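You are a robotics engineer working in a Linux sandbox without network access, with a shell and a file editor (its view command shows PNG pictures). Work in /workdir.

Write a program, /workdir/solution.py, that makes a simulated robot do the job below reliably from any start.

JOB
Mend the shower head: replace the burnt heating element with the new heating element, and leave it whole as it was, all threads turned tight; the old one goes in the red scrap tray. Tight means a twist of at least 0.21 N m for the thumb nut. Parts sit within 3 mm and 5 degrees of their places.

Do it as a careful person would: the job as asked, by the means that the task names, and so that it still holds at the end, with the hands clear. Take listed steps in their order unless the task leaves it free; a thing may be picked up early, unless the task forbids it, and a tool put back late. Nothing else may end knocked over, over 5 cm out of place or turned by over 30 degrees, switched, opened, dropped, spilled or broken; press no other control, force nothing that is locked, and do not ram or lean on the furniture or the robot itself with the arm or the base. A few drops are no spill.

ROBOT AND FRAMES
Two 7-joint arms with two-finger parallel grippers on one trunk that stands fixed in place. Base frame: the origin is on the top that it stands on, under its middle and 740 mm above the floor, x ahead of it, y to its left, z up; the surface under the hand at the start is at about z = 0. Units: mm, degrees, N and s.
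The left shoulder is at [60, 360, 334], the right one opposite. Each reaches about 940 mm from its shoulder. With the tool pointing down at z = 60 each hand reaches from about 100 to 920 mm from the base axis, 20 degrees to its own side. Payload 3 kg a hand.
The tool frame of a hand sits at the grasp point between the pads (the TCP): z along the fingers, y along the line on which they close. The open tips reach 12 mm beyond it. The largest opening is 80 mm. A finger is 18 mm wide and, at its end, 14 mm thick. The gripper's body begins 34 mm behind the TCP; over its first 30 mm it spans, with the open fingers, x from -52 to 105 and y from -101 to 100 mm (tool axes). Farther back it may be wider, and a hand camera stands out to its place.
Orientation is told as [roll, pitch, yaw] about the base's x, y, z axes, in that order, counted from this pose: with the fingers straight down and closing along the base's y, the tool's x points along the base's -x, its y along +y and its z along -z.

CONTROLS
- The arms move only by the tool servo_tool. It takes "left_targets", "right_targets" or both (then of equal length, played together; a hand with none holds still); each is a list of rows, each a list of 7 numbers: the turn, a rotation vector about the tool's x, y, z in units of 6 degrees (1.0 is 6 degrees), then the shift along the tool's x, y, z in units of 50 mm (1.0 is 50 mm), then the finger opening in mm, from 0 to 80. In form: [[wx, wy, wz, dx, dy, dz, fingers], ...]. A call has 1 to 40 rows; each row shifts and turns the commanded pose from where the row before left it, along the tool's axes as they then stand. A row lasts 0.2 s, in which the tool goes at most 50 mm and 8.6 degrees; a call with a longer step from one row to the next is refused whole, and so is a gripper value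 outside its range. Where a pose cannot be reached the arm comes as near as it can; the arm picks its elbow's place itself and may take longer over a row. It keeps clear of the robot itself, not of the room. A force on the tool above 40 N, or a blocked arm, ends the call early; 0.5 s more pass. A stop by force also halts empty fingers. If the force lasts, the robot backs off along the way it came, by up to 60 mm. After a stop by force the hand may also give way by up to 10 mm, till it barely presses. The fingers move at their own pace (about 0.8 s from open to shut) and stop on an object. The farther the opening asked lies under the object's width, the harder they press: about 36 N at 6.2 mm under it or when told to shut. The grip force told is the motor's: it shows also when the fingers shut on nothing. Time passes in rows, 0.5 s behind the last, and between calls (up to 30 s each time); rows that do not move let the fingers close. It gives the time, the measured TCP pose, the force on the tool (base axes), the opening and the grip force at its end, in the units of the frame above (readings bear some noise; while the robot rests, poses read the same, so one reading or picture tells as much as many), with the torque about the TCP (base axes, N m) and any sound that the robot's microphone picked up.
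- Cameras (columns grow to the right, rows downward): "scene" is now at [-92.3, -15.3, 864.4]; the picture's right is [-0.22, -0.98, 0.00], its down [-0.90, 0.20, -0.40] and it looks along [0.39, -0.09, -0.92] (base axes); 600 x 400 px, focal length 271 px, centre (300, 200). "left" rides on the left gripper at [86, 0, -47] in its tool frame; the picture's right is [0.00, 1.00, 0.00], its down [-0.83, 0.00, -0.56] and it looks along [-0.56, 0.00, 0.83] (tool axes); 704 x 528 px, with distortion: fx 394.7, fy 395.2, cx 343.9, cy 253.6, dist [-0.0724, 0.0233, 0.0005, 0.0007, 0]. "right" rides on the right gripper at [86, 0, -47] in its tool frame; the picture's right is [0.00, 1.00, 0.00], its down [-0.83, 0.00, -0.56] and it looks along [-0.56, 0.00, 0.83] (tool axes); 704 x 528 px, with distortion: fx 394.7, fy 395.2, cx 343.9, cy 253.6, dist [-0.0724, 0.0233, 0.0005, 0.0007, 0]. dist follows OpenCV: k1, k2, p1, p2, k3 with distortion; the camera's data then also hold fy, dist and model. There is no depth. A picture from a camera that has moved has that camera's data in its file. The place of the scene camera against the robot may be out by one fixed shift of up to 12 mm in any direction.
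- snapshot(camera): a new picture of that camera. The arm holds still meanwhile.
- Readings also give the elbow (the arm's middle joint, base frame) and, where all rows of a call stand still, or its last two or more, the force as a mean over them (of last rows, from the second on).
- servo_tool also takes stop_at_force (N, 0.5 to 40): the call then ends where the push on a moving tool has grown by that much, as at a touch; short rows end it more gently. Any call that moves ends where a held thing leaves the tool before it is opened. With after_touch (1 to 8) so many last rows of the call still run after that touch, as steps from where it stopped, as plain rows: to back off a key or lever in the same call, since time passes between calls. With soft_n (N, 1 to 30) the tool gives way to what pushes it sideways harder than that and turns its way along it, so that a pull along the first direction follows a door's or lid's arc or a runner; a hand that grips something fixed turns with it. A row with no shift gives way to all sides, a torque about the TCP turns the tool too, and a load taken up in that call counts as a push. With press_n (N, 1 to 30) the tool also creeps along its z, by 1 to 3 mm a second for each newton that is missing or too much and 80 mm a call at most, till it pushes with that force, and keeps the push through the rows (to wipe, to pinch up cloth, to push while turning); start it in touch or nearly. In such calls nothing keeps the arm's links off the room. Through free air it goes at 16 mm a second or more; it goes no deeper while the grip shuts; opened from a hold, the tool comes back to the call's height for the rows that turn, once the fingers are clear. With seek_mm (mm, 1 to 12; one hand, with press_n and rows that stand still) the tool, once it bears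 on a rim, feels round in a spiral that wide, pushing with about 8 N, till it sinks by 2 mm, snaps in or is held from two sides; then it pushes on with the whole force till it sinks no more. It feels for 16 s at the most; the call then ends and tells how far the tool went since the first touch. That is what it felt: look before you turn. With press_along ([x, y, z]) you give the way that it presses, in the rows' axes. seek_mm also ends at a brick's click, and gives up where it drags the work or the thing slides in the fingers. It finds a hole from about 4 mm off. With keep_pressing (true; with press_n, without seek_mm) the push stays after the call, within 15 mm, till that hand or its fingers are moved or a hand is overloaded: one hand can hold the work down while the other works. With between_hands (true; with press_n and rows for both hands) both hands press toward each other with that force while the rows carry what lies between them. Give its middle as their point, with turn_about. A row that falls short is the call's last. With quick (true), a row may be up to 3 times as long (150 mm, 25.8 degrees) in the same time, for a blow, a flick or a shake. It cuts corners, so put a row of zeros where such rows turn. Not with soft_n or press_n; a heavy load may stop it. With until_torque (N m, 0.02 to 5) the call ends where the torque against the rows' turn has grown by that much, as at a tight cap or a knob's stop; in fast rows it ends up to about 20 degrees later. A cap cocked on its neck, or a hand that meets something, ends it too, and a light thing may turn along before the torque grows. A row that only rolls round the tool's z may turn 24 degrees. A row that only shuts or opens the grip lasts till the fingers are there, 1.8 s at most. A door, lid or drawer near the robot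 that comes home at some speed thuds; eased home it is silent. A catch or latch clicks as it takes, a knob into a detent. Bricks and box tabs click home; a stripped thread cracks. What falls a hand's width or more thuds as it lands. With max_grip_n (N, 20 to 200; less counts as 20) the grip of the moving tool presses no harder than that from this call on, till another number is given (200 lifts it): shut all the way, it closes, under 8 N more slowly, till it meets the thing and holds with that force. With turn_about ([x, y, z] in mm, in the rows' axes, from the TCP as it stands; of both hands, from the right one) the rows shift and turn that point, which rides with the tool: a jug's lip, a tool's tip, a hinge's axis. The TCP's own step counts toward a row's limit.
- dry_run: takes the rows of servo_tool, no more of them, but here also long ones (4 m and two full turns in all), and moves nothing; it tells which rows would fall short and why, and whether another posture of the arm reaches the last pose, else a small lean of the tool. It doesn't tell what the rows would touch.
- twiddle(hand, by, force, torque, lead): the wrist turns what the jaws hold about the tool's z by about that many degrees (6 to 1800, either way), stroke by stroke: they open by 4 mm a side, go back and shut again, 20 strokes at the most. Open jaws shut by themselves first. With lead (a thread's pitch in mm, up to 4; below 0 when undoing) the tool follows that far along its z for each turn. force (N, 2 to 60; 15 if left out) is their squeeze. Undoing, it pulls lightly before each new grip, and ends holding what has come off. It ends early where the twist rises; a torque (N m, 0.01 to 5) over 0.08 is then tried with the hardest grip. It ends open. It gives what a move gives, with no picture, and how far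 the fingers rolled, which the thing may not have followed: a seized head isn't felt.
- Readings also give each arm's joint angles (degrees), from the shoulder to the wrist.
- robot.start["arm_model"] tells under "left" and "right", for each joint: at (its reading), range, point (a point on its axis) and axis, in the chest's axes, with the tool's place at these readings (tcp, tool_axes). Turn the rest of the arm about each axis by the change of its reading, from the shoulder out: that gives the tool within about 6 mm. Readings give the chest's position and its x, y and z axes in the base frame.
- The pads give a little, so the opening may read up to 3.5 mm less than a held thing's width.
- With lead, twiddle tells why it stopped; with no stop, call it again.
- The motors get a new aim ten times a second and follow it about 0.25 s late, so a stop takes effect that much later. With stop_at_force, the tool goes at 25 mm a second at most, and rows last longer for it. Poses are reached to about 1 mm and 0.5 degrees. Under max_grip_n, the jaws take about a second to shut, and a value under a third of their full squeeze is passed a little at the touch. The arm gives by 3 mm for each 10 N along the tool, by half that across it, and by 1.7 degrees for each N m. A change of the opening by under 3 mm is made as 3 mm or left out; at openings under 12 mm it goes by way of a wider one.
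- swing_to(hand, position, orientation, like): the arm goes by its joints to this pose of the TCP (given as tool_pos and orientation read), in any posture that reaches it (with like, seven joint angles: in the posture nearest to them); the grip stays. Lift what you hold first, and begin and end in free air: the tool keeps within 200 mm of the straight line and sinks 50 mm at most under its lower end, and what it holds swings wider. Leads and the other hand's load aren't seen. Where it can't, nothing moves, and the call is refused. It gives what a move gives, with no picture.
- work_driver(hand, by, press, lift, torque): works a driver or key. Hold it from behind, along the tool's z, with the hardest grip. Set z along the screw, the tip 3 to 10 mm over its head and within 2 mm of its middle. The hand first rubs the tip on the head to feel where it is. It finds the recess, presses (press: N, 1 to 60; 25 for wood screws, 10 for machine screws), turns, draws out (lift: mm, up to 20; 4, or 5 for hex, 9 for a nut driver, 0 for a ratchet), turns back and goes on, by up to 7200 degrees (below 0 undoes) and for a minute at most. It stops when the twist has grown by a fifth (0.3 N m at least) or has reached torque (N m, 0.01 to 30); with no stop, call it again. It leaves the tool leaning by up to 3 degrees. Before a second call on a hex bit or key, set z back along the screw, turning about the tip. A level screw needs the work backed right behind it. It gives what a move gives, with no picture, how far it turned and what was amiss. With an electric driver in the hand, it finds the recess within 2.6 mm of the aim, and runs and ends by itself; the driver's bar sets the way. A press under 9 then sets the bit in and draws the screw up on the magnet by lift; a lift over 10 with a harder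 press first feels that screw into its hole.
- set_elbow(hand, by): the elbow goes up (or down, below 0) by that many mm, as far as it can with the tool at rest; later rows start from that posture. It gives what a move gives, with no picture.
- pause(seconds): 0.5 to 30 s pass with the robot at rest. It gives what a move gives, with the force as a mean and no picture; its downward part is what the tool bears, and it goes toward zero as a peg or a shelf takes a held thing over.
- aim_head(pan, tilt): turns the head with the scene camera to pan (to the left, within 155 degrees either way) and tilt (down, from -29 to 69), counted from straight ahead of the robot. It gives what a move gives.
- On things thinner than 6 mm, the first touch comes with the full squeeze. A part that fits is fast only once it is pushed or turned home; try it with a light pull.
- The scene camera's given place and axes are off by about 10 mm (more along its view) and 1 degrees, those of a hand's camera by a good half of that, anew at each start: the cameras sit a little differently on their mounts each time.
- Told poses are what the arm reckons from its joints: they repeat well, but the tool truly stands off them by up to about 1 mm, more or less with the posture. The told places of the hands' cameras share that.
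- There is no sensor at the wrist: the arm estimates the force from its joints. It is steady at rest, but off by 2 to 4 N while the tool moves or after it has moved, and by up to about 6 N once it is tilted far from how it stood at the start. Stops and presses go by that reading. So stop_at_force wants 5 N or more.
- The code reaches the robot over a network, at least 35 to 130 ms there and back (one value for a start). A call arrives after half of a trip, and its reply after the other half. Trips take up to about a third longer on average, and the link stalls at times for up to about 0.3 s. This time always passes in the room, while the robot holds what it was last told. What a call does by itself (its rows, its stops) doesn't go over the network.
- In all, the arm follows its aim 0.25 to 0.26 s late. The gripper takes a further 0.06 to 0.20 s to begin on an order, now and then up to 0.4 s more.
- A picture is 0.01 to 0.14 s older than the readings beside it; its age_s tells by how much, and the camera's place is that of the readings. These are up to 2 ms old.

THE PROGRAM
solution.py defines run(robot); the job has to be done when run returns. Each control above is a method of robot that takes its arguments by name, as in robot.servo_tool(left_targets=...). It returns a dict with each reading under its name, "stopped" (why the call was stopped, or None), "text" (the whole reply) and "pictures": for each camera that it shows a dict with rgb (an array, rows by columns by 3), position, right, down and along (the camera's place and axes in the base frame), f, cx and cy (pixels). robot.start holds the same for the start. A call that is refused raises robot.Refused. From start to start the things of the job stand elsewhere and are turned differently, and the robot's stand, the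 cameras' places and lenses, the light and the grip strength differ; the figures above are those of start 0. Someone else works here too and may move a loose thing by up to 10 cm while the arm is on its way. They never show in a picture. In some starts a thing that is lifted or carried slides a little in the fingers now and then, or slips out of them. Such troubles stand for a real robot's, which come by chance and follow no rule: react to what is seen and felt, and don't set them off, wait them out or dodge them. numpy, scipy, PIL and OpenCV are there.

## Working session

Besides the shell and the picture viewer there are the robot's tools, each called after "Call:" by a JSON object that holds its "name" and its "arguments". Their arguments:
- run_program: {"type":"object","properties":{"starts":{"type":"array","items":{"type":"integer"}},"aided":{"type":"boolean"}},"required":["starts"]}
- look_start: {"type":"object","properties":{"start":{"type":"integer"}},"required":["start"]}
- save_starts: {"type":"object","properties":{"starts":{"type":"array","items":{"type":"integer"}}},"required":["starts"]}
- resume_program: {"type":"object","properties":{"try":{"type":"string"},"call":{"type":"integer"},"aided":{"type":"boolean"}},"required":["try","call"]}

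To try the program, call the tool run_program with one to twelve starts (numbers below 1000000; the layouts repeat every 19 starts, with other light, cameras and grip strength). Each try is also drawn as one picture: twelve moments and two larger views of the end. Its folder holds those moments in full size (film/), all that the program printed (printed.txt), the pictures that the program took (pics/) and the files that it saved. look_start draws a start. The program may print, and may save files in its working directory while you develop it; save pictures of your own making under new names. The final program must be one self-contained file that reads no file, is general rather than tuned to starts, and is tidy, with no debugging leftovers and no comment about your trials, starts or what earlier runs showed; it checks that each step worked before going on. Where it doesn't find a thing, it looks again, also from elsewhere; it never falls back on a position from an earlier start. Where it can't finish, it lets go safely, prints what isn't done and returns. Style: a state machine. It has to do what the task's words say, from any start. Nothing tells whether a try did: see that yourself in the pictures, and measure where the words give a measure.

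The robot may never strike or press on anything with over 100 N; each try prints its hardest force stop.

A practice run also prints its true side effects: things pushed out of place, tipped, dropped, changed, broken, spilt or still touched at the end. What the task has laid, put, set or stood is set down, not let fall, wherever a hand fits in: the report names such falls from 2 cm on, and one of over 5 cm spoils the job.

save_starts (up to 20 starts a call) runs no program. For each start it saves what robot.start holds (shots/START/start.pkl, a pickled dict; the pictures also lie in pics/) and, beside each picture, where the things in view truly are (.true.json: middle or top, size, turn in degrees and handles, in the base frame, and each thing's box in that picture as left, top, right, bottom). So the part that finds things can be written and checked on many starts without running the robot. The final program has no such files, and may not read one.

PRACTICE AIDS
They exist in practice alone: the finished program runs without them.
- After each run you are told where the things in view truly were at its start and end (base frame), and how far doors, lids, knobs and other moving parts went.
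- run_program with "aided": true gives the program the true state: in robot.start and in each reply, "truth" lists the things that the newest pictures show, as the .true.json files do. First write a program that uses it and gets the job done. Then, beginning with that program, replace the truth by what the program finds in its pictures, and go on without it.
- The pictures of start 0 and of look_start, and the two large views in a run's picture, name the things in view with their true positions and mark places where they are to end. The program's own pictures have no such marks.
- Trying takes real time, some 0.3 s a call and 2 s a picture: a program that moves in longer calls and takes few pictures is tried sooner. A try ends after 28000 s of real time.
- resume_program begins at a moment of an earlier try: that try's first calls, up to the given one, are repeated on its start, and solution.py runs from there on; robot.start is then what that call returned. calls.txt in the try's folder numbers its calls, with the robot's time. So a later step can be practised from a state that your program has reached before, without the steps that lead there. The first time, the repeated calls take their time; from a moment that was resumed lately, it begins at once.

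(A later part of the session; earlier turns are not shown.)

```bash
cd /workdir; for w in "15 765 781.5" "15 965 992" "16 1040 1084.5" "16 1180 1253"; do set -- $w; echo "== $w"; dev/lg 058 $1 $2 $3 260 | grep -E "move|best|PRINT|saf|max_grip" | cut -d' ' -f2,4- | sed 's/Tz [^ ]* //; s/ | \[[^T]*TRUE/ TRUE/' | cut -c1-190 | tail -9; done
```

```text
== 15 765 781.5
768.5 move thumb nut ROD left [205.6 124. 13.7] [0. 0.] -> [ 269.1 -108.9 165.7] [0. 0.] cost 729 cpu 0.1
773.8 best thumb nut [205.8 124. 5.9] lean 0 0.97(0.47 1.00 0.00) TRUE [206.0,124.0,6.0] foot 0.0 tilt 180
778.0 l 17 {'saf': 10} p [205.5,123.9,24.0] o [-0.1,-0.2,-58.4] F [-0.8,0.4,1.2] gap 48.0 
779.8 l 6 {'saf': 10} p [205.5,123.7,14.1] o [0.0,-0.2,-58.4] F [-1.9,-0.5,1.0] gap 48.0 
780.9 l 1 {'max_grip_n': 200} p [205.5,123.7,14.1] o [0.0,-0.2,-58.4] F [-2.1,-0.5,1.0] gap 0.0 
780.9 PRINT thumb nut: the fingers shut to 0 mm
== 15 965 992
969.0 l 17 {'saf': 10} p [230.0,61.7,29.8] o [-0.1,-25.0,-116.5] F [-2.5,1.0,0.9] gap 48.0 
970.7 l 6 {'saf': 10} p [229.7,61.7,20.2] o [-0.1,-25.0,-116.5] F [-2.1,0.7,0.7] gap 48.0 
971.9 l 1 {'max_grip_n': 200} p [229.7,61.7,20.2] o [-0.1,-25.0,-116.5] F [-2.4,0.9,0.8] gap 29.2 
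980.1 l 4 {'saf': 8} p [269.5,139.6,29.5] o [0.3,50.1,-46.2] F [-1.8,-1.5,-1.3] gap 29.2 
982.2 l 14 {'saf': 6.0} p [271.3,138.4,19.8] o [0.1,49.7,-46.1] F [-2.2,-1.8,-0.6] gap 29.2 the left forearm leant on something,up to 41 N / hardest press of base,trunk or arm so far: 37 N /
982.2 PRINT thumb nut: the arm touches something
988.6 l 4 {'saf': 8} p [229.6,120.5,30.3] o [0.0,49.9,-39.7] F [-1.8,-1.2,-1.7] gap 29.2 hardest press of base,trunk or arm so far: 37 N
991.0 l 14 {'saf': 6.0} p [230.1,120.1,15.1] o [0.0,49.9,-39.6] F [-2.9,-1.4,-2.1] gap 29.2 the left forearm leant on something,up to 26 N / hardest press of base,trunk or arm so far: 37 N /
991.0 PRINT thumb nut: the arm touches something
== 16 1040 1084.5
#715 19 {'saf': 8} p [169.7,138.3,30.2] o [0.0,49.9,47.5] F [-2.8,1.8,-1.2] gap 29.3 
#716 14 {'saf': 6.0} p [169.8,138.4,16.5] o [-0.1,49.9,47.5] F [-1.3,2.9,-1.2] gap 29.3 
#719 thumb nut [166.2 136. 5.9] lean 0 0.96(0.46 1.00 0.00) TRUE [167.0,135.0,6.0] foot 0.0 tilt 180
#726 spray head ROD right [ 409. -460.1 64.2] [0. 0.] -> [219. -9.6 152.2] [0. 0.] cost 738 cpu 0.1
#728 spray head [ 409.1 -459.9 32. ] lean 0 0.82(0.48 0.97 0.00) TRUE [411.0,-460.0,32.0] foot 0.0 tilt 0
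#729 17 {'saf': 10} p [409.2,-459.9,74.5] o [-0.1,-0.1,-16.1] F [0.6,1.6,0.4] gap 44.8 
#730 6 {'saf': 10} p [409.3,-460.1,64.3] o [-0.1,-0.1,-16.1] F [-0.6,3.1,1.0] gap 44.8 
#731 1 {'max_grip_n': 200} p [409.3,-460.1,64.3] o [-0.1,-0.1,-16.1] F [-0.5,3.1,1.0] gap 0.0 
#731 spray head: the fingers shut to 0 mm
== 16 1180 1253
#805 6 {'saf': 10} p [230.6,180.7,16.5] o [0.2,-24.9,-177.5] F [-0.4,3.3,-1.0] gap 47.9 
#806 1 {'max_grip_n': 200} p [230.7,180.7,16.2] o [0.2,-24.9,-177.5] F [-0.3,3.3,-2.1] gap 28.9 
#810 22 {'saf': 8} p [330.6,100.3,34.7] o [-0.2,49.9,89.6] F [-0.3,2.5,0.7] gap 28.9 
#811 14 {'saf': 6.0} p [331.0,100.5,18.4] o [-0.2,49.9,89.6] F [-0.5,3.5,1.0] gap 28.9 
#814 thumb nut [330. 96.3 15.6] lean 90 0.93(0.49 0.88 0.00) TRUE [332.0,95.0,15.0] foot -6.0 tilt 90
#820 no hand can get at the thumb nut
#821 no hand can get at the thumb nut
#821 Given up: no hand can get at the thumb nut.
#821 Not in the head: thumb nut,end cap
```

```bash
cd /workdir; ls; ls src dev; wc -l src/*; cat build.sh; ls runs | tail -5
```

```text
__pycache__
build.sh
dev
pics
runs
shots
solution.py
src
src_v1
start0
view
dev:
apperr.py
base.py
cal0.py
cal1.py
dots.pk
drop.py
drop2.py
e1.py
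e10.py
e11.py
e12.py
e13.py
e14.py
e15.py
e16.py
e17.py
e18.py
e19.py
e2.py
e3.py
e4.py
e5.py
e6.py
e7.py
e8.py
e9.py
fits.py
fk.py
kin.py
lg
lib.py
m.py
resume.py
rig.py
scores.py
st.py
sub.py
t1.py
t10.py
t11.py
t2.py
t3.py
t4.py
t5.py
t6.py
t7.py
t8.py
t9.py
tr.py
unwrap.py
x_drop.py
x_reach.py
x_rest.py
x_stats.py

src:
a_parts.py
b_sight.py
c_room.py
d_arm.py
e_plan.py
f_job.py
z_debug.py
  154 src/a_parts.py
  346 src/b_sight.py
  105 src/c_room.py
  205 src/d_arm.py
  351 src/e_plan.py
  407 src/f_job.py
  104 src/z_debug.py
 1672 total
#!/bin/sh
cd /workdir
if [ "$1" = final ]; then cat src/[a-y]_*.py > solution.py; else cat src/[a-z]_*.py $1 > solution.py; fi
python -m py_compile solution.py && wc -l solution.py
057_start8
058_start1
058_start15
058_start16
058_start9
```

```bash
cd /workdir; cat src/a_parts.py src/b_sight.py
```

```text
"""Mend the shower head: take it apart, swap the heating element, build it up again."""
import math
from collections import Counter
from contextlib import suppress
from copy import copy
from dataclasses import dataclass, replace
from enum import Enum, auto
from functools import cached_property
from itertools import product

import cv2
import numpy as np
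from scipy.optimize import least_squares
from scipy.spatial.transform import Rotation

UP = np.array([0.0, 0.0, 1.0])
LEVEL = 1 - UP
BENCH_MIDDLE = np.array([250.0, 0.0, 0.0])


# --------------------------------------------------------------------------- geometry

def turn(vector):
    """The rotation matrix of a rotation vector in degrees."""
    return Rotation.from_rotvec(vector, degrees=True).as_matrix()


def rotation_vector(axes):
    return Rotation.from_matrix(axes).as_rotvec(degrees=True)


def circle(count):
    """That many level unit vectors, evenly spread."""
    angles = np.linspace(0, 2 * np.pi, count, endpoint=False)
    return np.column_stack([np.cos(angles), np.sin(angles), np.zeros(count)])


def unit(vector):
    return vector / np.maximum(np.linalg.norm(vector, axis=-1, keepdims=True), 1e-9)


@dataclass(eq=False)
class Pose:
    """A place and its axes (as columns). A part's place is the middle of its foot."""
    at: np.ndarray
    axes: np.ndarray

    def __call__(self, points):
        return self.at + np.asarray(points) @ self.axes.T

    def __matmul__(self, other):
        return Pose(self(other.at), self.axes @ other.axes)

    def inverse(self):
        return Pose(-self.at @ self.axes, self.axes.T)

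    def shifted(self, by):
        return Pose(self.at + by, self.axes)

    @property
    def lean(self):
        """Degrees between its z axis and the vertical."""
        return math.degrees(math.acos(np.clip(self.axes[2, 2], -1, 1)))


def upright(x, y, z=0.0):
    return Pose(np.array([x, y, z], float), np.eye(3))


# --------------------------------------------------------------------------- the parts

@dataclass(frozen=True)
class Part:
    """A turned part. Heights count from its foot."""
    name: str
    colours: tuple
    profile: tuple   # outline as (radius, height) corners, from the hole in its foot to the hole in its top
    leans: tuple     # the angles to the vertical at which it can come to rest
    seat: float      # height of its foot above the bench when it sits in the head
    hold: float      # height of the grasp point
    width: float     # width at the grasp point
    tilt: float      # the hand's tilt at the head: a part deep on the rod needs the palm out of the way

    @property
    def radius(self):
        return max(radius for radius, _ in self.profile)

    @property
    def height(self):
        return self.profile[-1][1]

    @property
    def middle(self):
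        return self.height / 2 * UP

    @cached_property
    def corners(self):
        """Points on the circles that the profile's corners draw."""
        return np.vstack([radius * circle(40) + height * UP for radius, height in self.profile])

    @property
    def reversible(self):
        """Whether it fits either way up."""
        return 180 not in self.leans

    @property
    def symmetric(self):
        """Whether it looks the same either way up."""
        return {(radius, self.height - height) for radius, height in self.profile} == set(self.profile)

    def overturned(self, pose):
        return pose @ Pose(self.height * UP, turn([180, 0, 0]))

    def bottom(self, pose):
        """The height of its lowest point at that pose."""
        return pose(self.corners)[:, 2].min()

    def foot(self, pose):
        """The point under its middle on which it rests at that pose."""
        return pose(self.middle) * LEVEL + self.bottom(pose) * UP

    def resting(self, at, lean=0.0, heading=0.0):
        """Its pose with the middle above `at` and resting at that level, the top leaning toward `heading`."""
        axes = turn(heading * UP) @ turn([0, lean, 0])
        pose = Pose(at - axes @ self.middle, axes)
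        return pose.shifted((at[2] - self.bottom(pose)) * UP)


SLANT = 47.0
TUBE = ((20.5, 0), (23.5, 0), (23.5, 44), (21.5, 47))
SPOOL = ((4.7, 0), (17.5, 0), (17.5, 4), (15.5, 4), (15.5, 38), (17.5, 38), (17.5, 42), (4.7, 42))
CAP = Part('end cap', ('blue',), ((4.2, 0), (10, 0), (10, 10.3), (10, 14.3), (0, 17.8)), (0, 90, 141, 180),
           166, 14, 20, 0)
NUT = Part('thumb nut', ('brass',), ((4.8, 0), (15.6, 0), (15.6, 11.8), (4.8, 11.8)), (0, 90, 180),
           152, 13.7, 31, 0)
SPRAY = Part('spray head', ('pale',), ((53, 0), (56, 0), (56, 44), (51, 50.5), (14, 50.5), (14, 64), (5, 64)),
             (0, 90, 180), 88, 64.2, 28, 0)
FILTER = Part('filter screen', ('blue',), ((5.2, 0), (40, 0), (40, 3), (12, 3), (12, 16), (5.2, 16)),
              (0, 180), 118, 19.3, 24, SLANT)
RING = Part('seal ring', ('red',), ((4.5, 0), (19, 0), (19, 9), (4.5, 9)), (0, 90), 109, 16.5, 38, SLANT)
CHAMBER = Part('heating chamber', ('pale', 'grey'), (*TUBE, (5, 47)), (0, 90, 180), 62, 37, 47, SLANT)
CORE = Part('heating chamber with its seal ring', ('red', 'pale', 'grey'), (*TUBE, (19, 47), (19, 56), (4.5, 56)),
            (0, 90, 180), 62, 37, 47, SLANT)   # the ring clings to the chamber, so the two are moved as one
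BURNT = Part('burnt heating element', ('dark',), SPOOL, (0, 90), 62, 37, 35, SLANT)
ELEMENT = Part('new heating element', ('beige', 'pale', 'grey', 'brass'), SPOOL, (0, 90), 62, 36, 35, SLANT)

ROD_TOP = 178.0
BOWL_RADIUS, BOWL_RIM = 56.0, 88.0
PIPE_TOP, PIPE_REACH = 78.0, 170.0                  # the pipe and its flange, from the head's axis
THREAD_PITCH, THREAD_START = 1.25, 160.0            # the nut's foot meets the thread at that height
TIGHT = 0.21                                        # N m
TRAY_SIZE, TRAY_RIM, TRAY_FLOOR = (100.0, 120.0), 28.0, 4.0
NOZZLE_RADII = np.array([22.0, 29.0, 36.0, 43.0])   # circles of nozzles on the spray head
NOZZLE_LEVEL = 50.5                                 # their height above its foot

# --------------------------------------------------------------------------- seeing

SEEN = 0.62       # the least score of a sighting
SEEN_AFAR = 0.7   # the same for the scene camera, whose few pixels match by chance more often
SURE = 0.95       # a sighting with this score ends a search


class View:
    """One picture with its camera; `mount` corrects the told camera pose (degrees, mm)."""

    def __init__(self, picture, mount=np.zeros(6)):
        self.rgb = np.asarray(picture['rgb'])
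        axes = np.array([picture['right'], picture['down'], picture['along']], float).T
        self.told = Pose(np.array(picture['position'], float), Rotation.from_matrix(axes).as_matrix())
        self.focal = np.array([picture['f'], picture.get('fy', picture['f'])], float)
        self.centre = np.array([picture['cx'], picture['cy']], float)
        self.bend = np.array(picture.get('dist', np.zeros(5)), float)
        self.lab = cv2.GaussianBlur(cv2.cvtColor(self.rgb.astype(np.float32) / 255, cv2.COLOR_RGB2Lab), (0, 0), 0.8)
        self.remount(mount)

    def remount(self, mount):
        self.camera = self.told @ Pose(mount[3:], turn(mount[:3]))

    def pixels(self, points):
        """Where points show in the picture; far outside it for points out of sight."""
        local = self.camera.inverse()(points)
        flat = local[..., :2] / np.maximum(local[..., 2:], 1.0)
        x, y = flat[..., 0], flat[..., 1]
        square = x * x + y * y
        k1, k2, p1, p2, k3 = self.bend
        radial = 1 + square * (k1 + square * (k2 + square * k3))
        bent = np.stack([x * radial + 2 * p1 * x * y + p2 * (square + 2 * x * x),
                         y * radial + 2 * p2 * x * y + p1 * (square + 2 * y * y)], -1)
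        return np.where((square < 3)[..., None], bent * self.focal + self.centre, -1e4)

    def sights(self, pixels):
        """The lines of sight through pixels, in the camera's axes."""
        lens = np.array([[self.focal[0], 0, self.centre[0]], [0, self.focal[1], self.centre[1]], [0, 0, 1]])
        flat = cv2.undistortPoints(np.asarray(pixels, float).reshape(-1, 1, 2), lens, self.bend).reshape(-1, 2)
        return np.column_stack([flat, np.ones(len(flat))])

    def inside(self, pixels):
        return np.all((pixels > 2) & (pixels < np.array(self.rgb.shape[1::-1]) - 3), axis=-1)

    @staticmethod
    def sample(image, pixels):
        """The image at a two-dimensional array of pixels."""
        return cv2.remap(image, pixels.astype(np.float32), None, cv2.INTER_LINEAR, borderMode=cv2.BORDER_REPLICATE)

    def contrast(self, pixels, normals):
        """How much the colour changes across edges that lie at these pixels."""
        step = self.sample(self.lab, pixels + normals) - self.sample(self.lab, pixels - normals)
        return np.linalg.norm(step, axis=-1)

    def pixel_size(self, point):
        return np.linalg.norm(point - self.camera.at) / self.focal[0]

    @cached_property
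    def colours(self):
        """A mask for each colour, judged against the mat so that light and colour cast drop out."""
        log = np.log(cv2.GaussianBlur(self.rgb.astype(np.float32), (0, 0), 0.7) + 8)
        tint = np.dstack([log[..., 0] - log[..., 1], log[..., 2] - log[..., 1], log[..., 1]])
        bench = self.pixels(level_grid(np.array([225.0, 0, 0]), 225, 600, 8)).reshape(-1, 2)
        bench = bench[self.inside(bench)]
        seen = self.sample(tint, bench[None])[0] if len(bench) > 100 else tint[::8, ::8].reshape(-1, 3)
        green = -seen[:, 0] - seen[:, 1]
        red, blue, light = np.moveaxis(tint - np.median(seen[green >= np.percentile(green, 55)], axis=0), -1, 0)
        plain = (red > 0.08) & (red < 0.6) & (red + blue > 0.17) & (blue - red < 0.3)
        pale = (red > 0.05) & (red < 0.6) & (red + blue + 0.4 * light > 0.25) & (blue - red < 0.3) & (light > 0.1)
        masks = dict(mat=(red + blue < 0.15) & (red < 0.2) & (blue - red < 0.3) & (light > -1.2) & ~pale,
                     blue=blue - red > 0.45,
                     red=(red > 0.8) & (blue > -0.6),
                     brass=(red - blue > 0.6) & (blue < -0.25),
                     beige=(red > 0.11) & (red - blue > 0.12) & (light > -0.5),
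                     pale=pale,
                     grey=plain & (light < 0.4),
                     dark=plain & (light < -0.25))
        return {name: mask.astype(np.float32) for name, mask in masks.items()}

    def shows(self, colours, points):
        """For a two-dimensional array of points: 1 where they show one of these colours, else 0."""
        pixels = self.pixels(points)
        return np.max([self.sample(self.colours[colour], pixels) for colour in colours], axis=0) * self.inside(pixels)


def level_grid(middle, reach_x, reach_y, step):
    """A level grid of points round `middle`, indexed by x and then y."""
    xs, ys = np.meshgrid(np.arange(-reach_x, reach_x + 1e-6, step), np.arange(-reach_y, reach_y + 1e-6, step),
                         indexing='ij')
    return middle + np.dstack([xs, ys, np.zeros_like(xs)])


def disc(radius):
    """A round mask with that radius in cells."""
    span = np.arange(-math.ceil(radius), math.ceil(radius) + 1)
    return (np.hypot(span[:, None], span) <= radius + 0.3).astype(np.uint8)


def on_plane(camera, sights, plane):
    """Where lines of sight meet the xy plane of a pose, in that pose's x and y."""
    eye = plane.inverse() @ camera
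    ways = sights @ eye.axes.T
    return eye.at[:2] - ways[:, :2] * (eye.at[2] / ways[:, 2:])


def visible_edges(part, eye):
    """Points and directions of the edges of a part that show from `eye`, all in the part's frame."""
    circles = part.corners[np.any(part.corners * LEVEL, axis=1)]
    points, ways = [circles], [unit(np.cross(UP, circles))]
    distance, bearing = math.hypot(*eye[:2]), math.atan2(eye[1], eye[0])
    for (radius, low), (radius_above, high) in zip(part.profile, part.profile[1:]):
        if high == low:
            continue
        level_with_eye = radius + (radius_above - radius) * (eye[2] - low) / (high - low)
        if abs(level_with_eye) < distance:   # the side has an outline
            for angle in bearing + np.array([-1, 1]) * math.acos(level_with_eye / distance):
                outward = np.array([math.cos(angle), math.sin(angle), 0])
                ends = radius * outward + low * UP, radius_above * outward + high * UP
                points.append(np.linspace(*ends, int(math.dist(*ends) / min(3, part.radius / 8)) + 2)[1:-1])
                ways.append(np.tile(unit(ends[1] - ends[0]), (len(points[-1]), 1)))
    points, ways = np.vstack(points), np.vstack(ways)
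    radii, heights = np.array(part.profile, float).T
    path = points[:, None] + unit(eye - points)[:, None] * np.geomspace(1.5, 80, 14)[:, None]
    body = np.interp(path[..., 2], heights + 1e-3 * np.arange(len(heights)), radii, left=0, right=0)
    shows = ~np.any(np.hypot(path[..., 0], path[..., 1]) < body - 0.25, axis=1)
    return points[shows], ways[shows]


def nudged(part, pose, change):
    """The pose shifted by change[:3] and turned about the part's middle by change[3:]."""
    axes = turn(change[3:]) @ pose.axes
    return Pose(pose(part.middle) + change[:3] - axes @ part.middle, axes)


def drawn_edges(view, part, pose):
    """The part's edge points that lie in the picture, with their pixels and normals there."""
    points, ways = visible_edges(part, pose.inverse()(view.camera.at))
    pixels = view.pixels(pose(points))
    along = unit(view.pixels(pose(points + 0.3 * ways)) - pixels)
    keep = view.inside(pixels)
    return points[keep], pixels[keep], along[keep, ::-1] * [1, -1]


def slide_to_edges(view, part, pose, reach):
    """The pose shifted sideways, by up to `reach`, to where its edges meet most contrast."""
    points, _, normals = drawn_edges(view, part, pose)
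    if len(points) < 20:
        return pose
    pixel = view.pixel_size(pose.at)
    step = max(0.7, 1.5 * pixel, reach / 12)
    shifts = level_grid(np.zeros(3), step * (reach // step), step * (reach // step), step).reshape(-1, 3)
    contrast = view.contrast(view.pixels(pose(points) + shifts[:, None]), 0.8 * step / pixel * normals)
    return pose.shifted(shifts[np.argmax(np.mean(contrast / (contrast + 8), axis=1))])


def fit_edges(view, part, pose, spread):
    """Fit the pose to the picture's edges, as far as `spread` (mm, degrees) lets each of its six
    coordinates move. Returns the pose and the share of the part's edges that were found."""
    spread = np.maximum(np.asarray(spread, float), 1e-3)
    change, share = np.zeros(6), 0.0
    for window in np.round(np.geomspace(max(4, 1.5 / view.pixel_size(pose.at)), 2, 6)):
        points, pixels, normals = drawn_edges(view, part, nudged(part, pose, change))
        if len(points) < 20:
            return pose, 0.0
        offsets = np.arange(-window, window + 0.1, 0.25)
        contrast = view.contrast(pixels[:, None] + offsets[:, None] * normals[:, None], normals[:, None])
        best = contrast.argmax(axis=1)
        miss = offsets[best]
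        found = (contrast.max(axis=1) > 3) & (np.abs(miss) < window)
        share = np.sum(found & (np.abs(miss) < 1.3)) / (len(found) + 25)   # a few edges fit by chance
        slopes = np.column_stack([
            np.sum((view.pixels(nudged(part, pose, change + 0.1 * way)(points)) - pixels) * normals, axis=1) / 0.1
            for way in np.eye(6)])
        step = np.zeros(6)
        for _ in range(4):
            weight = 0.1 * found / (1 + ((miss - slopes @ step) / (window / 3)) ** 2) ** 2
            step = np.linalg.solve(slopes.T @ (weight[:, None] * slopes) + np.diag(spread ** -2),
                                   slopes.T @ (weight * miss) - change / spread ** 2)
        change += step
    return nudged(part, pose, change), share


def colour_match(view, part, pose, shifts=np.zeros((1, 3))):
    """For each shift of the pose: the share of the part's colours within its outline, and just outside it."""
    corners, middle = pose(part.corners), pose(part.middle)
    outline = corners[np.argmax(view.pixels(corners) @ circle(24)[:, :2].T, axis=0)]
    spokes = np.vstack([outline, (outline + np.roll(outline, 1, axis=0)) / 2]) - middle
    return [view.shows(part.colours, middle + shifts[:, None] + np.vstack([s * spokes for s in scales])).mean(axis=1)
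            for scales in ((0.5, 0.7, 0.88), (1.12, 1.3))]


def colour_spots(view, part, around, reach):
    """Points at the level of `around` where a patch of the part's colour and size shows, the best first."""
    cell, radius = 2.0, part.radius
    grid = level_grid(around, reach + radius + 10, reach + radius + 10, cell)
    shows = view.shows(part.colours, grid)
    inner, outer = (cv2.filter2D(shows, -1, disc(r / cell).astype(np.float32)) for r in (radius, radius + 9))
    area, ring_area = disc(radius / cell).sum(), disc((radius + 9) / cell).sum() - disc(radius / cell).sum()
    score = inner / area - (outer - inner) / ring_area
    peaks = (score >= cv2.dilate(score, disc(radius / cell))) & (score > 0.2)
    spots = []
    for spot in grid[peaks][np.argsort(-score[peaks])]:
        if np.linalg.norm(spot - around) <= reach and all(np.linalg.norm(spot - s) > radius for s in spots):
            spots.append(spot)
    return spots


@dataclass
class Sighting:
    part: Part
    pose: Pose
    score: float
    share: float = 0
    within: float = 0
    outside: float = 0


def best_of(sightings, least=SEEN):
    """The best of these sightings, or None if none is good enough."""
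    best = max(sightings, key=lambda sighting: sighting.score, default=None)
    return best if best and best.score > least else None


def sighting(view, part, guess, reach, spread, stands_out=True):
    """The part fitted to the picture near a guess, scored by its edges and its colour."""
    pose, share = fit_edges(view, part, slide_to_edges(view, part, guess, reach), spread)
    within, outside = colour_match(view, part, pose)
    doubt = 0.15 * ('pale' in part.colours)             # much else in the room is pale
    doubt += 0.07 * (part is CAP and pose.lean < 45)    # this plain outline nearly fits the cap at any lean
    return Sighting(part, pose, share + 0.5 * (within[0] - outside[0] * stands_out) - doubt, share, within[0], outside[0])


def sightings_at(view, part, spot):
    """The part resting at the level of `spot` and near it: one sighting for each of its leans."""
    shifts = level_grid(np.zeros(3), part.radius, part.radius, part.radius / 6).reshape(-1, 3)
    for lean in (0, 90) if part.symmetric else part.leans:
        guesses = []
        for heading in range(0, 180 if part.symmetric else 360, 15) if lean % 180 else [0]:
            pose = part.resting(spot, lean, heading)
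            match = np.subtract(*colour_match(view, part, pose, shifts))
            guesses.append((match.max(), pose.shifted(shifts[match.argmax()])))
        guesses.sort(key=lambda guess: -guess[0])
        yield max((sighting(view, part, pose, 5, (3, 3, 0, 0, 0, 15)) for _, pose in guesses[:6]), key=lambda s: s.score)


def sightings_on_rod(view, part, head):
    """The part on the rod: at its seat, and at the heights that match its colour best."""
    seated = upright(*head[:2], part.seat)
    yield sighting(view, part, seated, 3, (1, 1, 2, 1, 1, 0), stands_out=False)   # the bowl behind it is pale, too
    rises = np.arange(3, ROD_TOP - part.seat + 1, 3)[:, None] * UP
    for rise in rises[np.argsort(-np.subtract(*colour_match(view, part, seated, rises)))[:6]]:
        yield sighting(view, part, seated.shifted(rise), 3, (2, 2, 3, 3, 3, 0))


def find_head(view):
    """Where the axis of the whole shower head meets the bench, from its blue cap on the pale spray head; or None."""
    best, most = None, 0.25
    for spot in colour_spots(view, CAP, BENCH_MIDDLE + (CAP.seat + CAP.height - 4) * UP, 450)[:4]:
        spray = slide_to_edges(view, SPRAY, upright(*spot[:2], SPRAY.seat), 12)
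        spray, share = fit_edges(view, SPRAY, spray, (3, 3, 0, 0, 0, 0))
        share *= view.shows(SPRAY.colours, spray(NOZZLE_RADII[1:, None, None] * circle(12) + NOZZLE_LEVEL * UP)).mean()
        if share > most:
            best, most = spray.at * LEVEL, share
    return best


def find_standing(view, part, reach):
    """A sighting of a part that stands upright on the bench, in a picture from afar; or None."""
    spots = colour_spots(view, part, BENCH_MIDDLE + part.middle, reach)
    return best_of((sighting(view, part, upright(*spot[:2]), 12, (3, 3, 0, 0, 0, 0)) for spot in spots[:8]), SEEN_AFAR)


def is_bare(view, at, radius):
    """Whether nothing but the mat shows round a point."""
    return view.shows(['mat'], at + np.linspace(0, radius, 6)[:, None, None] * circle(12)).mean() > 0.93


def find_tray(view, around, reach):
    """The pose of the scrap tray, from the red patch of its size, or None."""
    cell = 2.0
    grid = level_grid(around * [1, 1, 0] + TRAY_RIM * UP, reach + 100, reach + 100, cell)
    red = cv2.morphologyEx((view.shows(['red'], grid) > 0.5).astype(np.uint8), cv2.MORPH_OPEN, disc(2))
    best, least = None, 24.0
    for outline in cv2.findContours(red, cv2.RETR_EXTERNAL, cv2.CHAIN_APPROX_SIMPLE)[0]:
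        corners = cv2.boxPoints(cv2.minAreaRect(grid[outline[:, 0, 1], outline[:, 0, 0], :2].astype(np.float32)))
        short, long = sorted(np.diff(corners[:3].astype(float), axis=0), key=np.linalg.norm)
        misfit = np.abs(np.linalg.norm([short, long], axis=1) - TRAY_SIZE).max()
        if misfit < least:
            best = Pose(np.append(corners.mean(axis=0), 0), turn(math.degrees(math.atan2(*short[::-1])) * UP))
            least = misfit
    return best


def nozzle_misses(camera, sights, spray):
    """How far the nozzles seen lie off their circles on a spray head at that pose."""
    radii = np.linalg.norm(on_plane(camera, sights, spray @ upright(0, 0, NOZZLE_LEVEL)), axis=1)
    return radii - NOZZLE_RADII[np.abs(radii[:, None] - NOZZLE_RADII).argmin(axis=1)]


def find_nozzles(view, guess, reach):
    """The spray head's pose from its nozzles, near `guess`, and the lines of sight to them; or None."""
    grey = view.rgb.astype(np.float32).mean(axis=2)
    ground = cv2.morphologyEx(grey, cv2.MORPH_CLOSE, np.ones((13, 13), np.uint8))
    _, _, sizes, middles = cv2.connectedComponentsWithStats(((grey < 0.72 * ground) & (ground > 50)).astype(np.uint8))
    middles = middles[(sizes[:, 4] >= 2) & (sizes[:, 2:4].max(axis=1) < 14)]
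    if len(middles) < 40:
        return None
    sights = view.sights(middles)
    shifts = level_grid(np.zeros(3), reach, reach, 1.5).reshape(-1, 3)
    scores = []
    for rise in np.arange(-12, 12.1, 3):
        flat = on_plane(view.camera, sights, guess @ upright(0, 0, NOZZLE_LEVEL + rise))
        flat = flat[np.linalg.norm(flat, axis=1) < 45 + 1.5 * reach]
        radii = np.linalg.norm(flat - shifts[:, None, :2], axis=2)
        hits = np.exp(-np.abs(radii[..., None] - NOZZLE_RADII).min(axis=2) ** 2).sum(axis=1)
        scores.append((hits.max(), *(shifts[hits.argmax()] + rise * UP)))
    pose = guess @ upright(*max(scores)[1:])
    for scale in (0.8, 0.25):
        near = sights[np.abs(nozzle_misses(view.camera, sights, pose)) < 3 * scale]
        if len(near) < 40:
            return None
        fit = least_squares(lambda change: np.append(nozzle_misses(view.camera, near, nudged(SPRAY, pose, change)),
                                                     change / 100), np.zeros(6), loss='cauchy', f_scale=scale)
        pose = nudged(SPRAY, pose, fit.x)
    near = sights[np.abs(nozzle_misses(view.camera, sights, pose)) < 0.35]
    return (pose, near) if len(near) >= 40 else None


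def calibrate(sightings):
    """A hand camera's mounting error and the head's axis, from (view, spray head pose, lines of sight) of
    the seated spray head."""
    in_camera = [view.camera.inverse() @ pose for view, pose, _ in sightings]

    def misses(unknown):
        mount = Pose(unknown[3:6], turn(unknown[:3]))
        out = [unknown[:3] / 0.6, unknown[3:6] / 7]
        for (view, _, _), seen in zip(sightings, in_camera):
            spray = view.told @ mount @ seen
            out += [(spray(NOZZLE_LEVEL * UP) - [*unknown[6:], SPRAY.seat + NOZZLE_LEVEL]) / 0.4,
                    np.degrees(spray.axes[:2, 2]) / 0.15]
        return np.concatenate(out)

    fit = least_squares(misses, np.append(np.zeros(6), sightings[0][1].at[:2]))
    return fit.x[:6], np.append(fit.x[6:], 0)
```

```bash
cd /workdir; cat src/c_room.py src/d_arm.py
```

```text
# --------------------------------------------------------------------------- room for the hand

def box_points(*spans):
    """Points on the faces of a box with these spans along x, y and z."""
    ticks = [np.linspace(low, high, math.ceil((high - low) / 15) + 1) for low, high in spans]
    points = np.stack(np.meshgrid(*ticks), -1).reshape(-1, 3)
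    return points[np.any((points == np.min(spans, axis=1)) | (points == np.max(spans, axis=1)), axis=1)]


WRIST = np.array([0.0, 0.0, -207.0])   # where the last two joints meet, in the tool's frame
GRIPPER = np.vstack([box_points((-21, 21), (-101, 101), (-126, -34)),   # body
                     box_points((-31, 31), (-50, 50), (-126, -85)),     # its thicker middle
                     box_points((-52, -30), (-20, 20), (-85, -45)),     # box on its back
                     box_points((70, 105), (-22, 22), (-80, -38)),      # camera
                     *(55 * circle(12) - depth * UP for depth in (130, 160, 190, 220, 250, 275))])
BULGE = np.vstack([90 * circle(16) - 15 * UP, 65 * circle(12) - 40 * UP, 35 * circle(8) - 62 * UP])   # round a joint


def least_height(tilt):
    """The height of the grasp point at which the tips of tilted fingers just clear a surface."""
    return 12 * math.cos(math.radians(tilt)) + 9 * abs(math.sin(math.radians(tilt))) + 0.6


def hand_points(at, axes, opening, shoulder):
    """Points on the hand, the wrist and the low end of the forearm, for arrays of tool places and axes."""
    finger = np.vstack([box_points((-9, 9), (opening / 2, opening / 2 + 14), (-8, 12)),
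                        box_points((-9, 9), (opening / 2 + 8, opening / 2 + 26), (-34, -20))])
    rigid = at[:, None] + np.vstack([GRIPPER, finger, finger * [1, -1, 1]]) @ axes.transpose(0, 2, 1)
    wrist, along = at + axes @ WRIST, axes[:, :, 2]
    forearm = (0.8 * shoulder + 0.2 * wrist) * [1, 1, 0] + 640 * UP - wrist
    bulge = wrist + 88 * unit(forearm - along * np.sum(forearm * along, axis=1, keepdims=True))
    return np.concatenate([rigid, *((bulge + up * unit(forearm))[:, None] + BULGE for up in (0, 50, 100))], axis=1)


def widened(heights, beside, above):
    """A height map with a margin beside and above all that stands on the bench."""
    return cv2.dilate(heights + np.float32(above) * (heights > 0), disc(beside / Bench.CELL))


class Bench:
    """How high the fixed things stand on the bench, on a grid, and where its mat lies bare."""
    CELL = 4.0
    GRID = level_grid(np.array([320.0, 0, 0]), 480, 800, CELL)

    def __init__(self, view, head, loose, shoulders):
        """From a scene picture; `loose` lists (place, radius) of the things that will be tracked apart."""
        bare = view.shows(['mat'], self.GRID) > 0.5
        for at, radius in loose:
            bare |= self.distance(at) < radius + 25
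        bare = cv2.morphologyEx(bare.astype(np.uint8), cv2.MORPH_CLOSE, disc(1))
        _, patch, sizes, _ = cv2.connectedComponentsWithStats(cv2.morphologyEx(bare, cv2.MORPH_OPEN, disc(2)))
        bare = (patch > 0) & (sizes[patch, 4] > 1500)
        # The furniture begins where the mat ends; gaps between its legs and the head's outline do not count.
        ahead = self.GRID[..., 0]
        front = np.maximum(np.max(ahead * bare, axis=0), head[0] + 110).astype(np.float32)[None]
        front = cv2.morphologyEx(front, cv2.MORPH_OPEN, np.ones((1, 41), np.uint8))
        depth = ahead - cv2.morphologyEx(front, cv2.MORPH_CLOSE, np.ones((1, 15), np.uint8)) + 8
        # The shelves rise at once; the pale leaflet leans back.
        pale = np.sum(view.shows(['pale'], self.GRID) * (np.abs(depth - 40) < 20), axis=0, keepdims=True) > 4
        leaflet = cv2.erode(cv2.morphologyEx(pale.astype(np.uint8), cv2.MORPH_CLOSE, disc(2)), disc(15))
        rise = np.minimum(np.where(leaflet, 1.45 * depth, 120 + 1.1 * depth), 275)
        pipe = ~bare & (self.distance(head) < PIPE_REACH) & (ahead > head[0] + BOWL_RADIUS)
        self.furniture = np.where(depth > 0, rise, PIPE_TOP * pipe).astype(np.float32)
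        # The arms keep clear of the robot's mast and of each other's feet by themselves; it is only tight there.
        self.robot = np.float32(900) * (self.distance(np.zeros(3)) < 90)
        for shoulder in shoulders:
            self.robot[self.distance(shoulder) < 125] = 400
        free = bare & (self.furniture + self.robot == 0)
        self.elbow_room = self.CELL * cv2.distanceTransform(free.astype(np.uint8), cv2.DIST_L2, 5)
        self.open = (cv2.dilate(free.astype(np.uint8), disc(8)) > 0) & (self.furniture + self.robot == 0)

    def distance(self, point):
        return np.hypot(self.GRID[..., 0] - point[0], self.GRID[..., 1] - point[1])

    def read(self, values, points):
        cells = np.round((points[..., :2] - self.GRID[0, 0, :2]) / self.CELL).astype(int)
        return values[np.clip(cells[..., 0], 0, values.shape[0] - 1), np.clip(cells[..., 1], 0, values.shape[1] - 1)]

    def is_open(self, point):
        """Whether a loose part can be there."""
        return self.read(self.open, point)

    def skyline(self, posts, tray, level, margin):
        """The least height for the hand, with three growing margins, among what stands higher than `level`:
        the furniture, the tray and posts given as (place, radius, top)."""
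        heights = self.furniture
        for at, radius, top in posts:
            heights = np.maximum(heights, np.float32(top) * (self.distance(at) < radius + 1))
        if tray is not None:
            over = np.all(np.abs(tray.inverse()(self.GRID)[..., :2]) < np.array(TRAY_SIZE) / 2, axis=2)
            heights = np.maximum(heights, np.float32(TRAY_RIM) * over)
        heights = heights * (heights > level + 1)
        return widened(heights, margin, 0.7 * margin), widened(heights, 14, 7), widened(heights, 26, 12)

    def crowding(self, skyline, points):
        """For each set of hand points: 0 with room to spare, more in a narrow place, infinite where it touches."""
        touches, *tight = (np.any(points[..., 2] < self.read(heights, points) + 0.5, axis=-1)
                           for heights in (*skyline, self.robot))
        return np.where(touches, np.inf, np.sum(tight, axis=0))

    def headroom(self, skyline, points):
        """How far these points must be raised to pass over everything."""
        return np.max(self.read(skyline[-1], points) - points[..., 2])


# --------------------------------------------------------------------------- the arms

FINGERS_DOWN = np.diag([-1.0, 1.0, -1.0])
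TRAVEL = 225.0   # an empty hand crosses the bench at this height
REST_POSTURE = [0, -40, 0, 126, 0, 94, 0]   # joint angles with the elbow straight back
STROKE = 270.0   # degrees that the wrist rolls in one stroke on the nut


class Dropped(Exception):
    """The part has left the fingers."""


class Blocked(Exception):
    """A move could not be made."""


class OutOfReach(Blocked):
    """The arm came only near the pose."""


def tool_axes(angles):
    """The tool's axes for [roll, pitch, yaw], or for an array of them."""
    return Rotation.from_euler('xyz', angles, degrees=True).as_matrix() @ FINGERS_DOWN


def wrapped(angle):
    return (angle + 180) % 360 - 180


def at_height(pose, height):
    return Pose(np.append(pose.at[:2], height), pose.axes)


class Arm:
    """One arm with its gripper and its camera."""

    def __init__(self, robot, side):
        self.robot, self.side = robot, side
        model = robot.start['arm_model'][side]
        self.shoulder = np.array(robot.start['chest position']) + model['point'][1]
        self.reply = robot.start
        self.aim = self.pose          # the commanded pose, from which rows count
        self.opening = 80.0
        self.holding = None           # the width of what is in the fingers
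        self.snapped = False          # a snap has been heard since the fingers last shut
        self.mount = np.zeros(6)      # its camera's mounting error
        self.head = None              # the head's axis as this arm sees it
        self.resting = False

    def reads(self, name):
        return np.array(self.reply[f'{self.side}_{name}'], float)

    @property
    def pose(self):
        return Pose(self.reads('tool_pos'), tool_axes(self.reads('orientation')))

    @property
    def gap(self):
        return float(self.reads('finger_gap'))

    def look(self):
        return View(self.robot.snapshot(camera=self.side)['pictures'][self.side], self.mount)

    def bearing(self, at):
        """The yaw of the line from the shoulder to a point."""
        return np.degrees(np.arctan2(at[..., 1] - self.shoulder[1], at[..., 0] - self.shoulder[0]))

    def stance(self, at, tilt=0.0, swivel=0.0):
        """The tool at a point, tilted with the fingers back toward the shoulder, and swivelled from there."""
        return Pose(np.array(at, float), tool_axes([0, tilt, self.bearing(at) + swivel]))

    def polar(self, pose):
        """A pose as distance and bearing from the shoulder, height, roll, tilt and swivel."""
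        roll, tilt, yaw = Rotation.from_matrix(pose.axes @ FINGERS_DOWN).as_euler('xyz', degrees=True)
        bearing = self.bearing(pose.at)
        return np.array([math.dist(pose.at[:2], self.shoulder[:2]), bearing, pose.at[2], roll, tilt,
                         wrapped(yaw - bearing)])

    def between(self, start, end, shares):
        """Poses on the way between two; the way bends round the shoulder, which keeps it in reach."""
        first = self.polar(start)
        way = first + np.outer(shares, self.polar(end) - first)
        distance, bearing, height, roll, tilt, swivel = way.T
        places = np.column_stack([self.shoulder[0] + distance * np.cos(np.radians(bearing)),
                                  self.shoulder[1] + distance * np.sin(np.radians(bearing)), height])
        return [Pose(*pose) for pose in zip(places, tool_axes(np.column_stack([roll, tilt, bearing + swivel])))]

    def rows(self, poses, start=None):
        steps = [before.inverse() @ after for before, after in zip([start or self.aim, *poses], poses)]
        return [[*map(float, rotation_vector(step.axes) / 6), *map(float, step.at / 50), self.opening]
                for step in steps]

    def route(self, stops, pace):
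        """Poses through the stops, at most `pace` mm and 8 degrees apart, easing in and out of each."""
        poses = []
        for start, end in zip([self.aim, *stops], stops):
            fine = np.array(self.rows(self.between(start, end, np.linspace(0.1, 1, 10)), start))
            count = 10 * max(np.linalg.norm(fine[:, :3], axis=1).max() * 6 / 8,
                             np.linalg.norm(fine[:, 3:6], axis=1).max() * 50 / pace)
            weights = np.array([0.3, 0.7, *[1.0] * max(0, math.ceil(count - 2)), 0.7, 0.3] if count > 0.3 else [1.0])
            poses += self.between(start, end, np.cumsum(weights) / weights.sum())
        return poses

    def can_reach(self, *stops):
        poses = []
        for start, end in zip([self.aim, *stops], stops):
            _, bearing, _, _, _, swivel = np.abs(self.polar(end) - self.polar(start))
            count = 2 + int(max(bearing / 12, swivel / 40))
            poses += self.between(start, end, np.arange(1, count + 1) / count)
        try:
            return 'every row is in reach' in self.robot.dry_run(**{f'{self.side}_targets': self.rows(poses)})['text']
        except self.robot.Refused:
            return False

    def send(self, rows, **options):
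        """Play rows; True if they all ran. A stop that was not asked for is raised."""
        self.resting = False
        for first in range(0, len(rows), 40):
            batch = rows[first:first + 40]
            self.reply = self.robot.servo_tool(**{f'{self.side}_targets': batch}, **options)
            for row in np.array(batch, float):
                self.aim = self.aim @ Pose(50 * row[3:6], turn(6 * row[:3]))
            self.snapped |= any('heard' in line and 'snap' in line for line in self.reply['text'].splitlines())
            short = 'out of reach' in self.reply['text']
            if self.reply['stopped'] or short or 'press_n' in options:
                self.aim = self.pose
            if self.holding and self.gap < 0.75 * self.holding:
                self.holding = None
                raise Dropped()
            if self.reply['stopped'] and not options:
                raise Blocked(self.reply['stopped'])
            if 'leant on' in self.reply['text'] and 'stop_at_force' in options:
                raise Blocked('the arm touches something')
            if short:
                raise OutOfReach('a pose is out of reach')
            if self.reply['stopped']:
                return False
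        return True

    def slide(self, *stops, pace):
        """Move without feeling for a touch."""
        self.send(self.rows(self.route(stops, pace)))

    def go(self, *stops, pace=45.0):
        """Move to a pose in free air."""
        self.slide(*stops, pace=pace)
        # Rows count from the aim, so keep it true: a small drift is mostly friction, a large one is the aim's error.
        drift = self.aim.inverse() @ self.pose
        share = 1 - 0.7 / max(1.0, np.linalg.norm(drift.at))
        self.aim = self.aim @ Pose(share * drift.at, turn(0.3 * rotation_vector(drift.axes)))

    def go_any(self, *ways):
        """Go through the first of these lists of stops that is in reach, if any is."""
        stops = next((stops for stops in ways if self.can_reach(*stops)), None)
        if stops:
            with suppress(OutOfReach):   # near enough will do
                self.go(*stops)
        return stops is not None

    def feel(self, goal, force=6.0, step=2.0):
        """Move in short steps till something is touched; returns how far short of the goal that was."""
        start, way = self.aim, goal.at - self.aim.at
        count = math.ceil(np.linalg.norm(way) / step + 1e-6)
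        self.send(self.rows(self.between(start, goal, np.arange(1, count + 1) / count)), stop_at_force=force)
        if "on the row's line" in self.reply['text']:   # a touch leaves the aim on its way, as far as the tool got
            self.aim, = self.between(start, goal, [(self.pose.at - start.at) @ way / (way @ way)])
        return math.dist(self.aim.at, goal.at)

    def seek(self, width):
        """Press down and feel round for the hole."""
        self.send([[0, 0, 0, 0, 0, 0, self.opening]] * 3, press_n=8, seek_mm=width,
                  press_along=[float(x) for x in -UP @ self.aim.axes])

    def roll(self, angle, sink=0.0, step=24.0, **options):
        """Roll about the tool's z while sinking along it; True if nothing ended the roll early."""
        count = math.ceil(abs(angle) / step)
        return self.send([[0, 0, angle / count / 6, 0, 0, sink / count / 50, self.opening]] * count, **options)

    def grip(self, width, force=200):
        """Shut the fingers on something of that width."""
        self.opening, self.snapped = 0.0, False
        self.send(self.rows([self.aim]), max_grip_n=force)
        if not -8 < self.gap - width < 2.5:
            raise Blocked(f'the fingers shut to {self.gap:.0f} mm')
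        self.holding = self.gap

    def open(self, opening):
        self.holding, self.opening = None, float(opening)
        self.send(self.rows([self.aim]))

    def rest(self):
        """Up in front of its own shoulder, clear of the bench and of the other arm."""
        if self.resting:
            return
        aside = self.stance(self.shoulder * LEVEL + [320, 0, 540])
        if self.aim.at[2] < TRAVEL - 10:
            above, swivel = at_height(self.aim, TRAVEL), self.polar(self.aim)[5]
            self.go_any([above], *([self.stance(above.at, tilt, swivel)] for tilt in (0, -25, 45)),
                        [at_height(self.aim, 150)])
        self.opening = 80.0
        self.go_any([aside], [at_height(self.aim, 400), aside], [at_height(self.aim, 300)])
        self.reply = self.robot.swing_to(hand=self.side, position=aside.at.tolist(), orientation=[0, 0, 0],
                                         like=REST_POSTURE)
        self.aim, self.resting = aside, True
```

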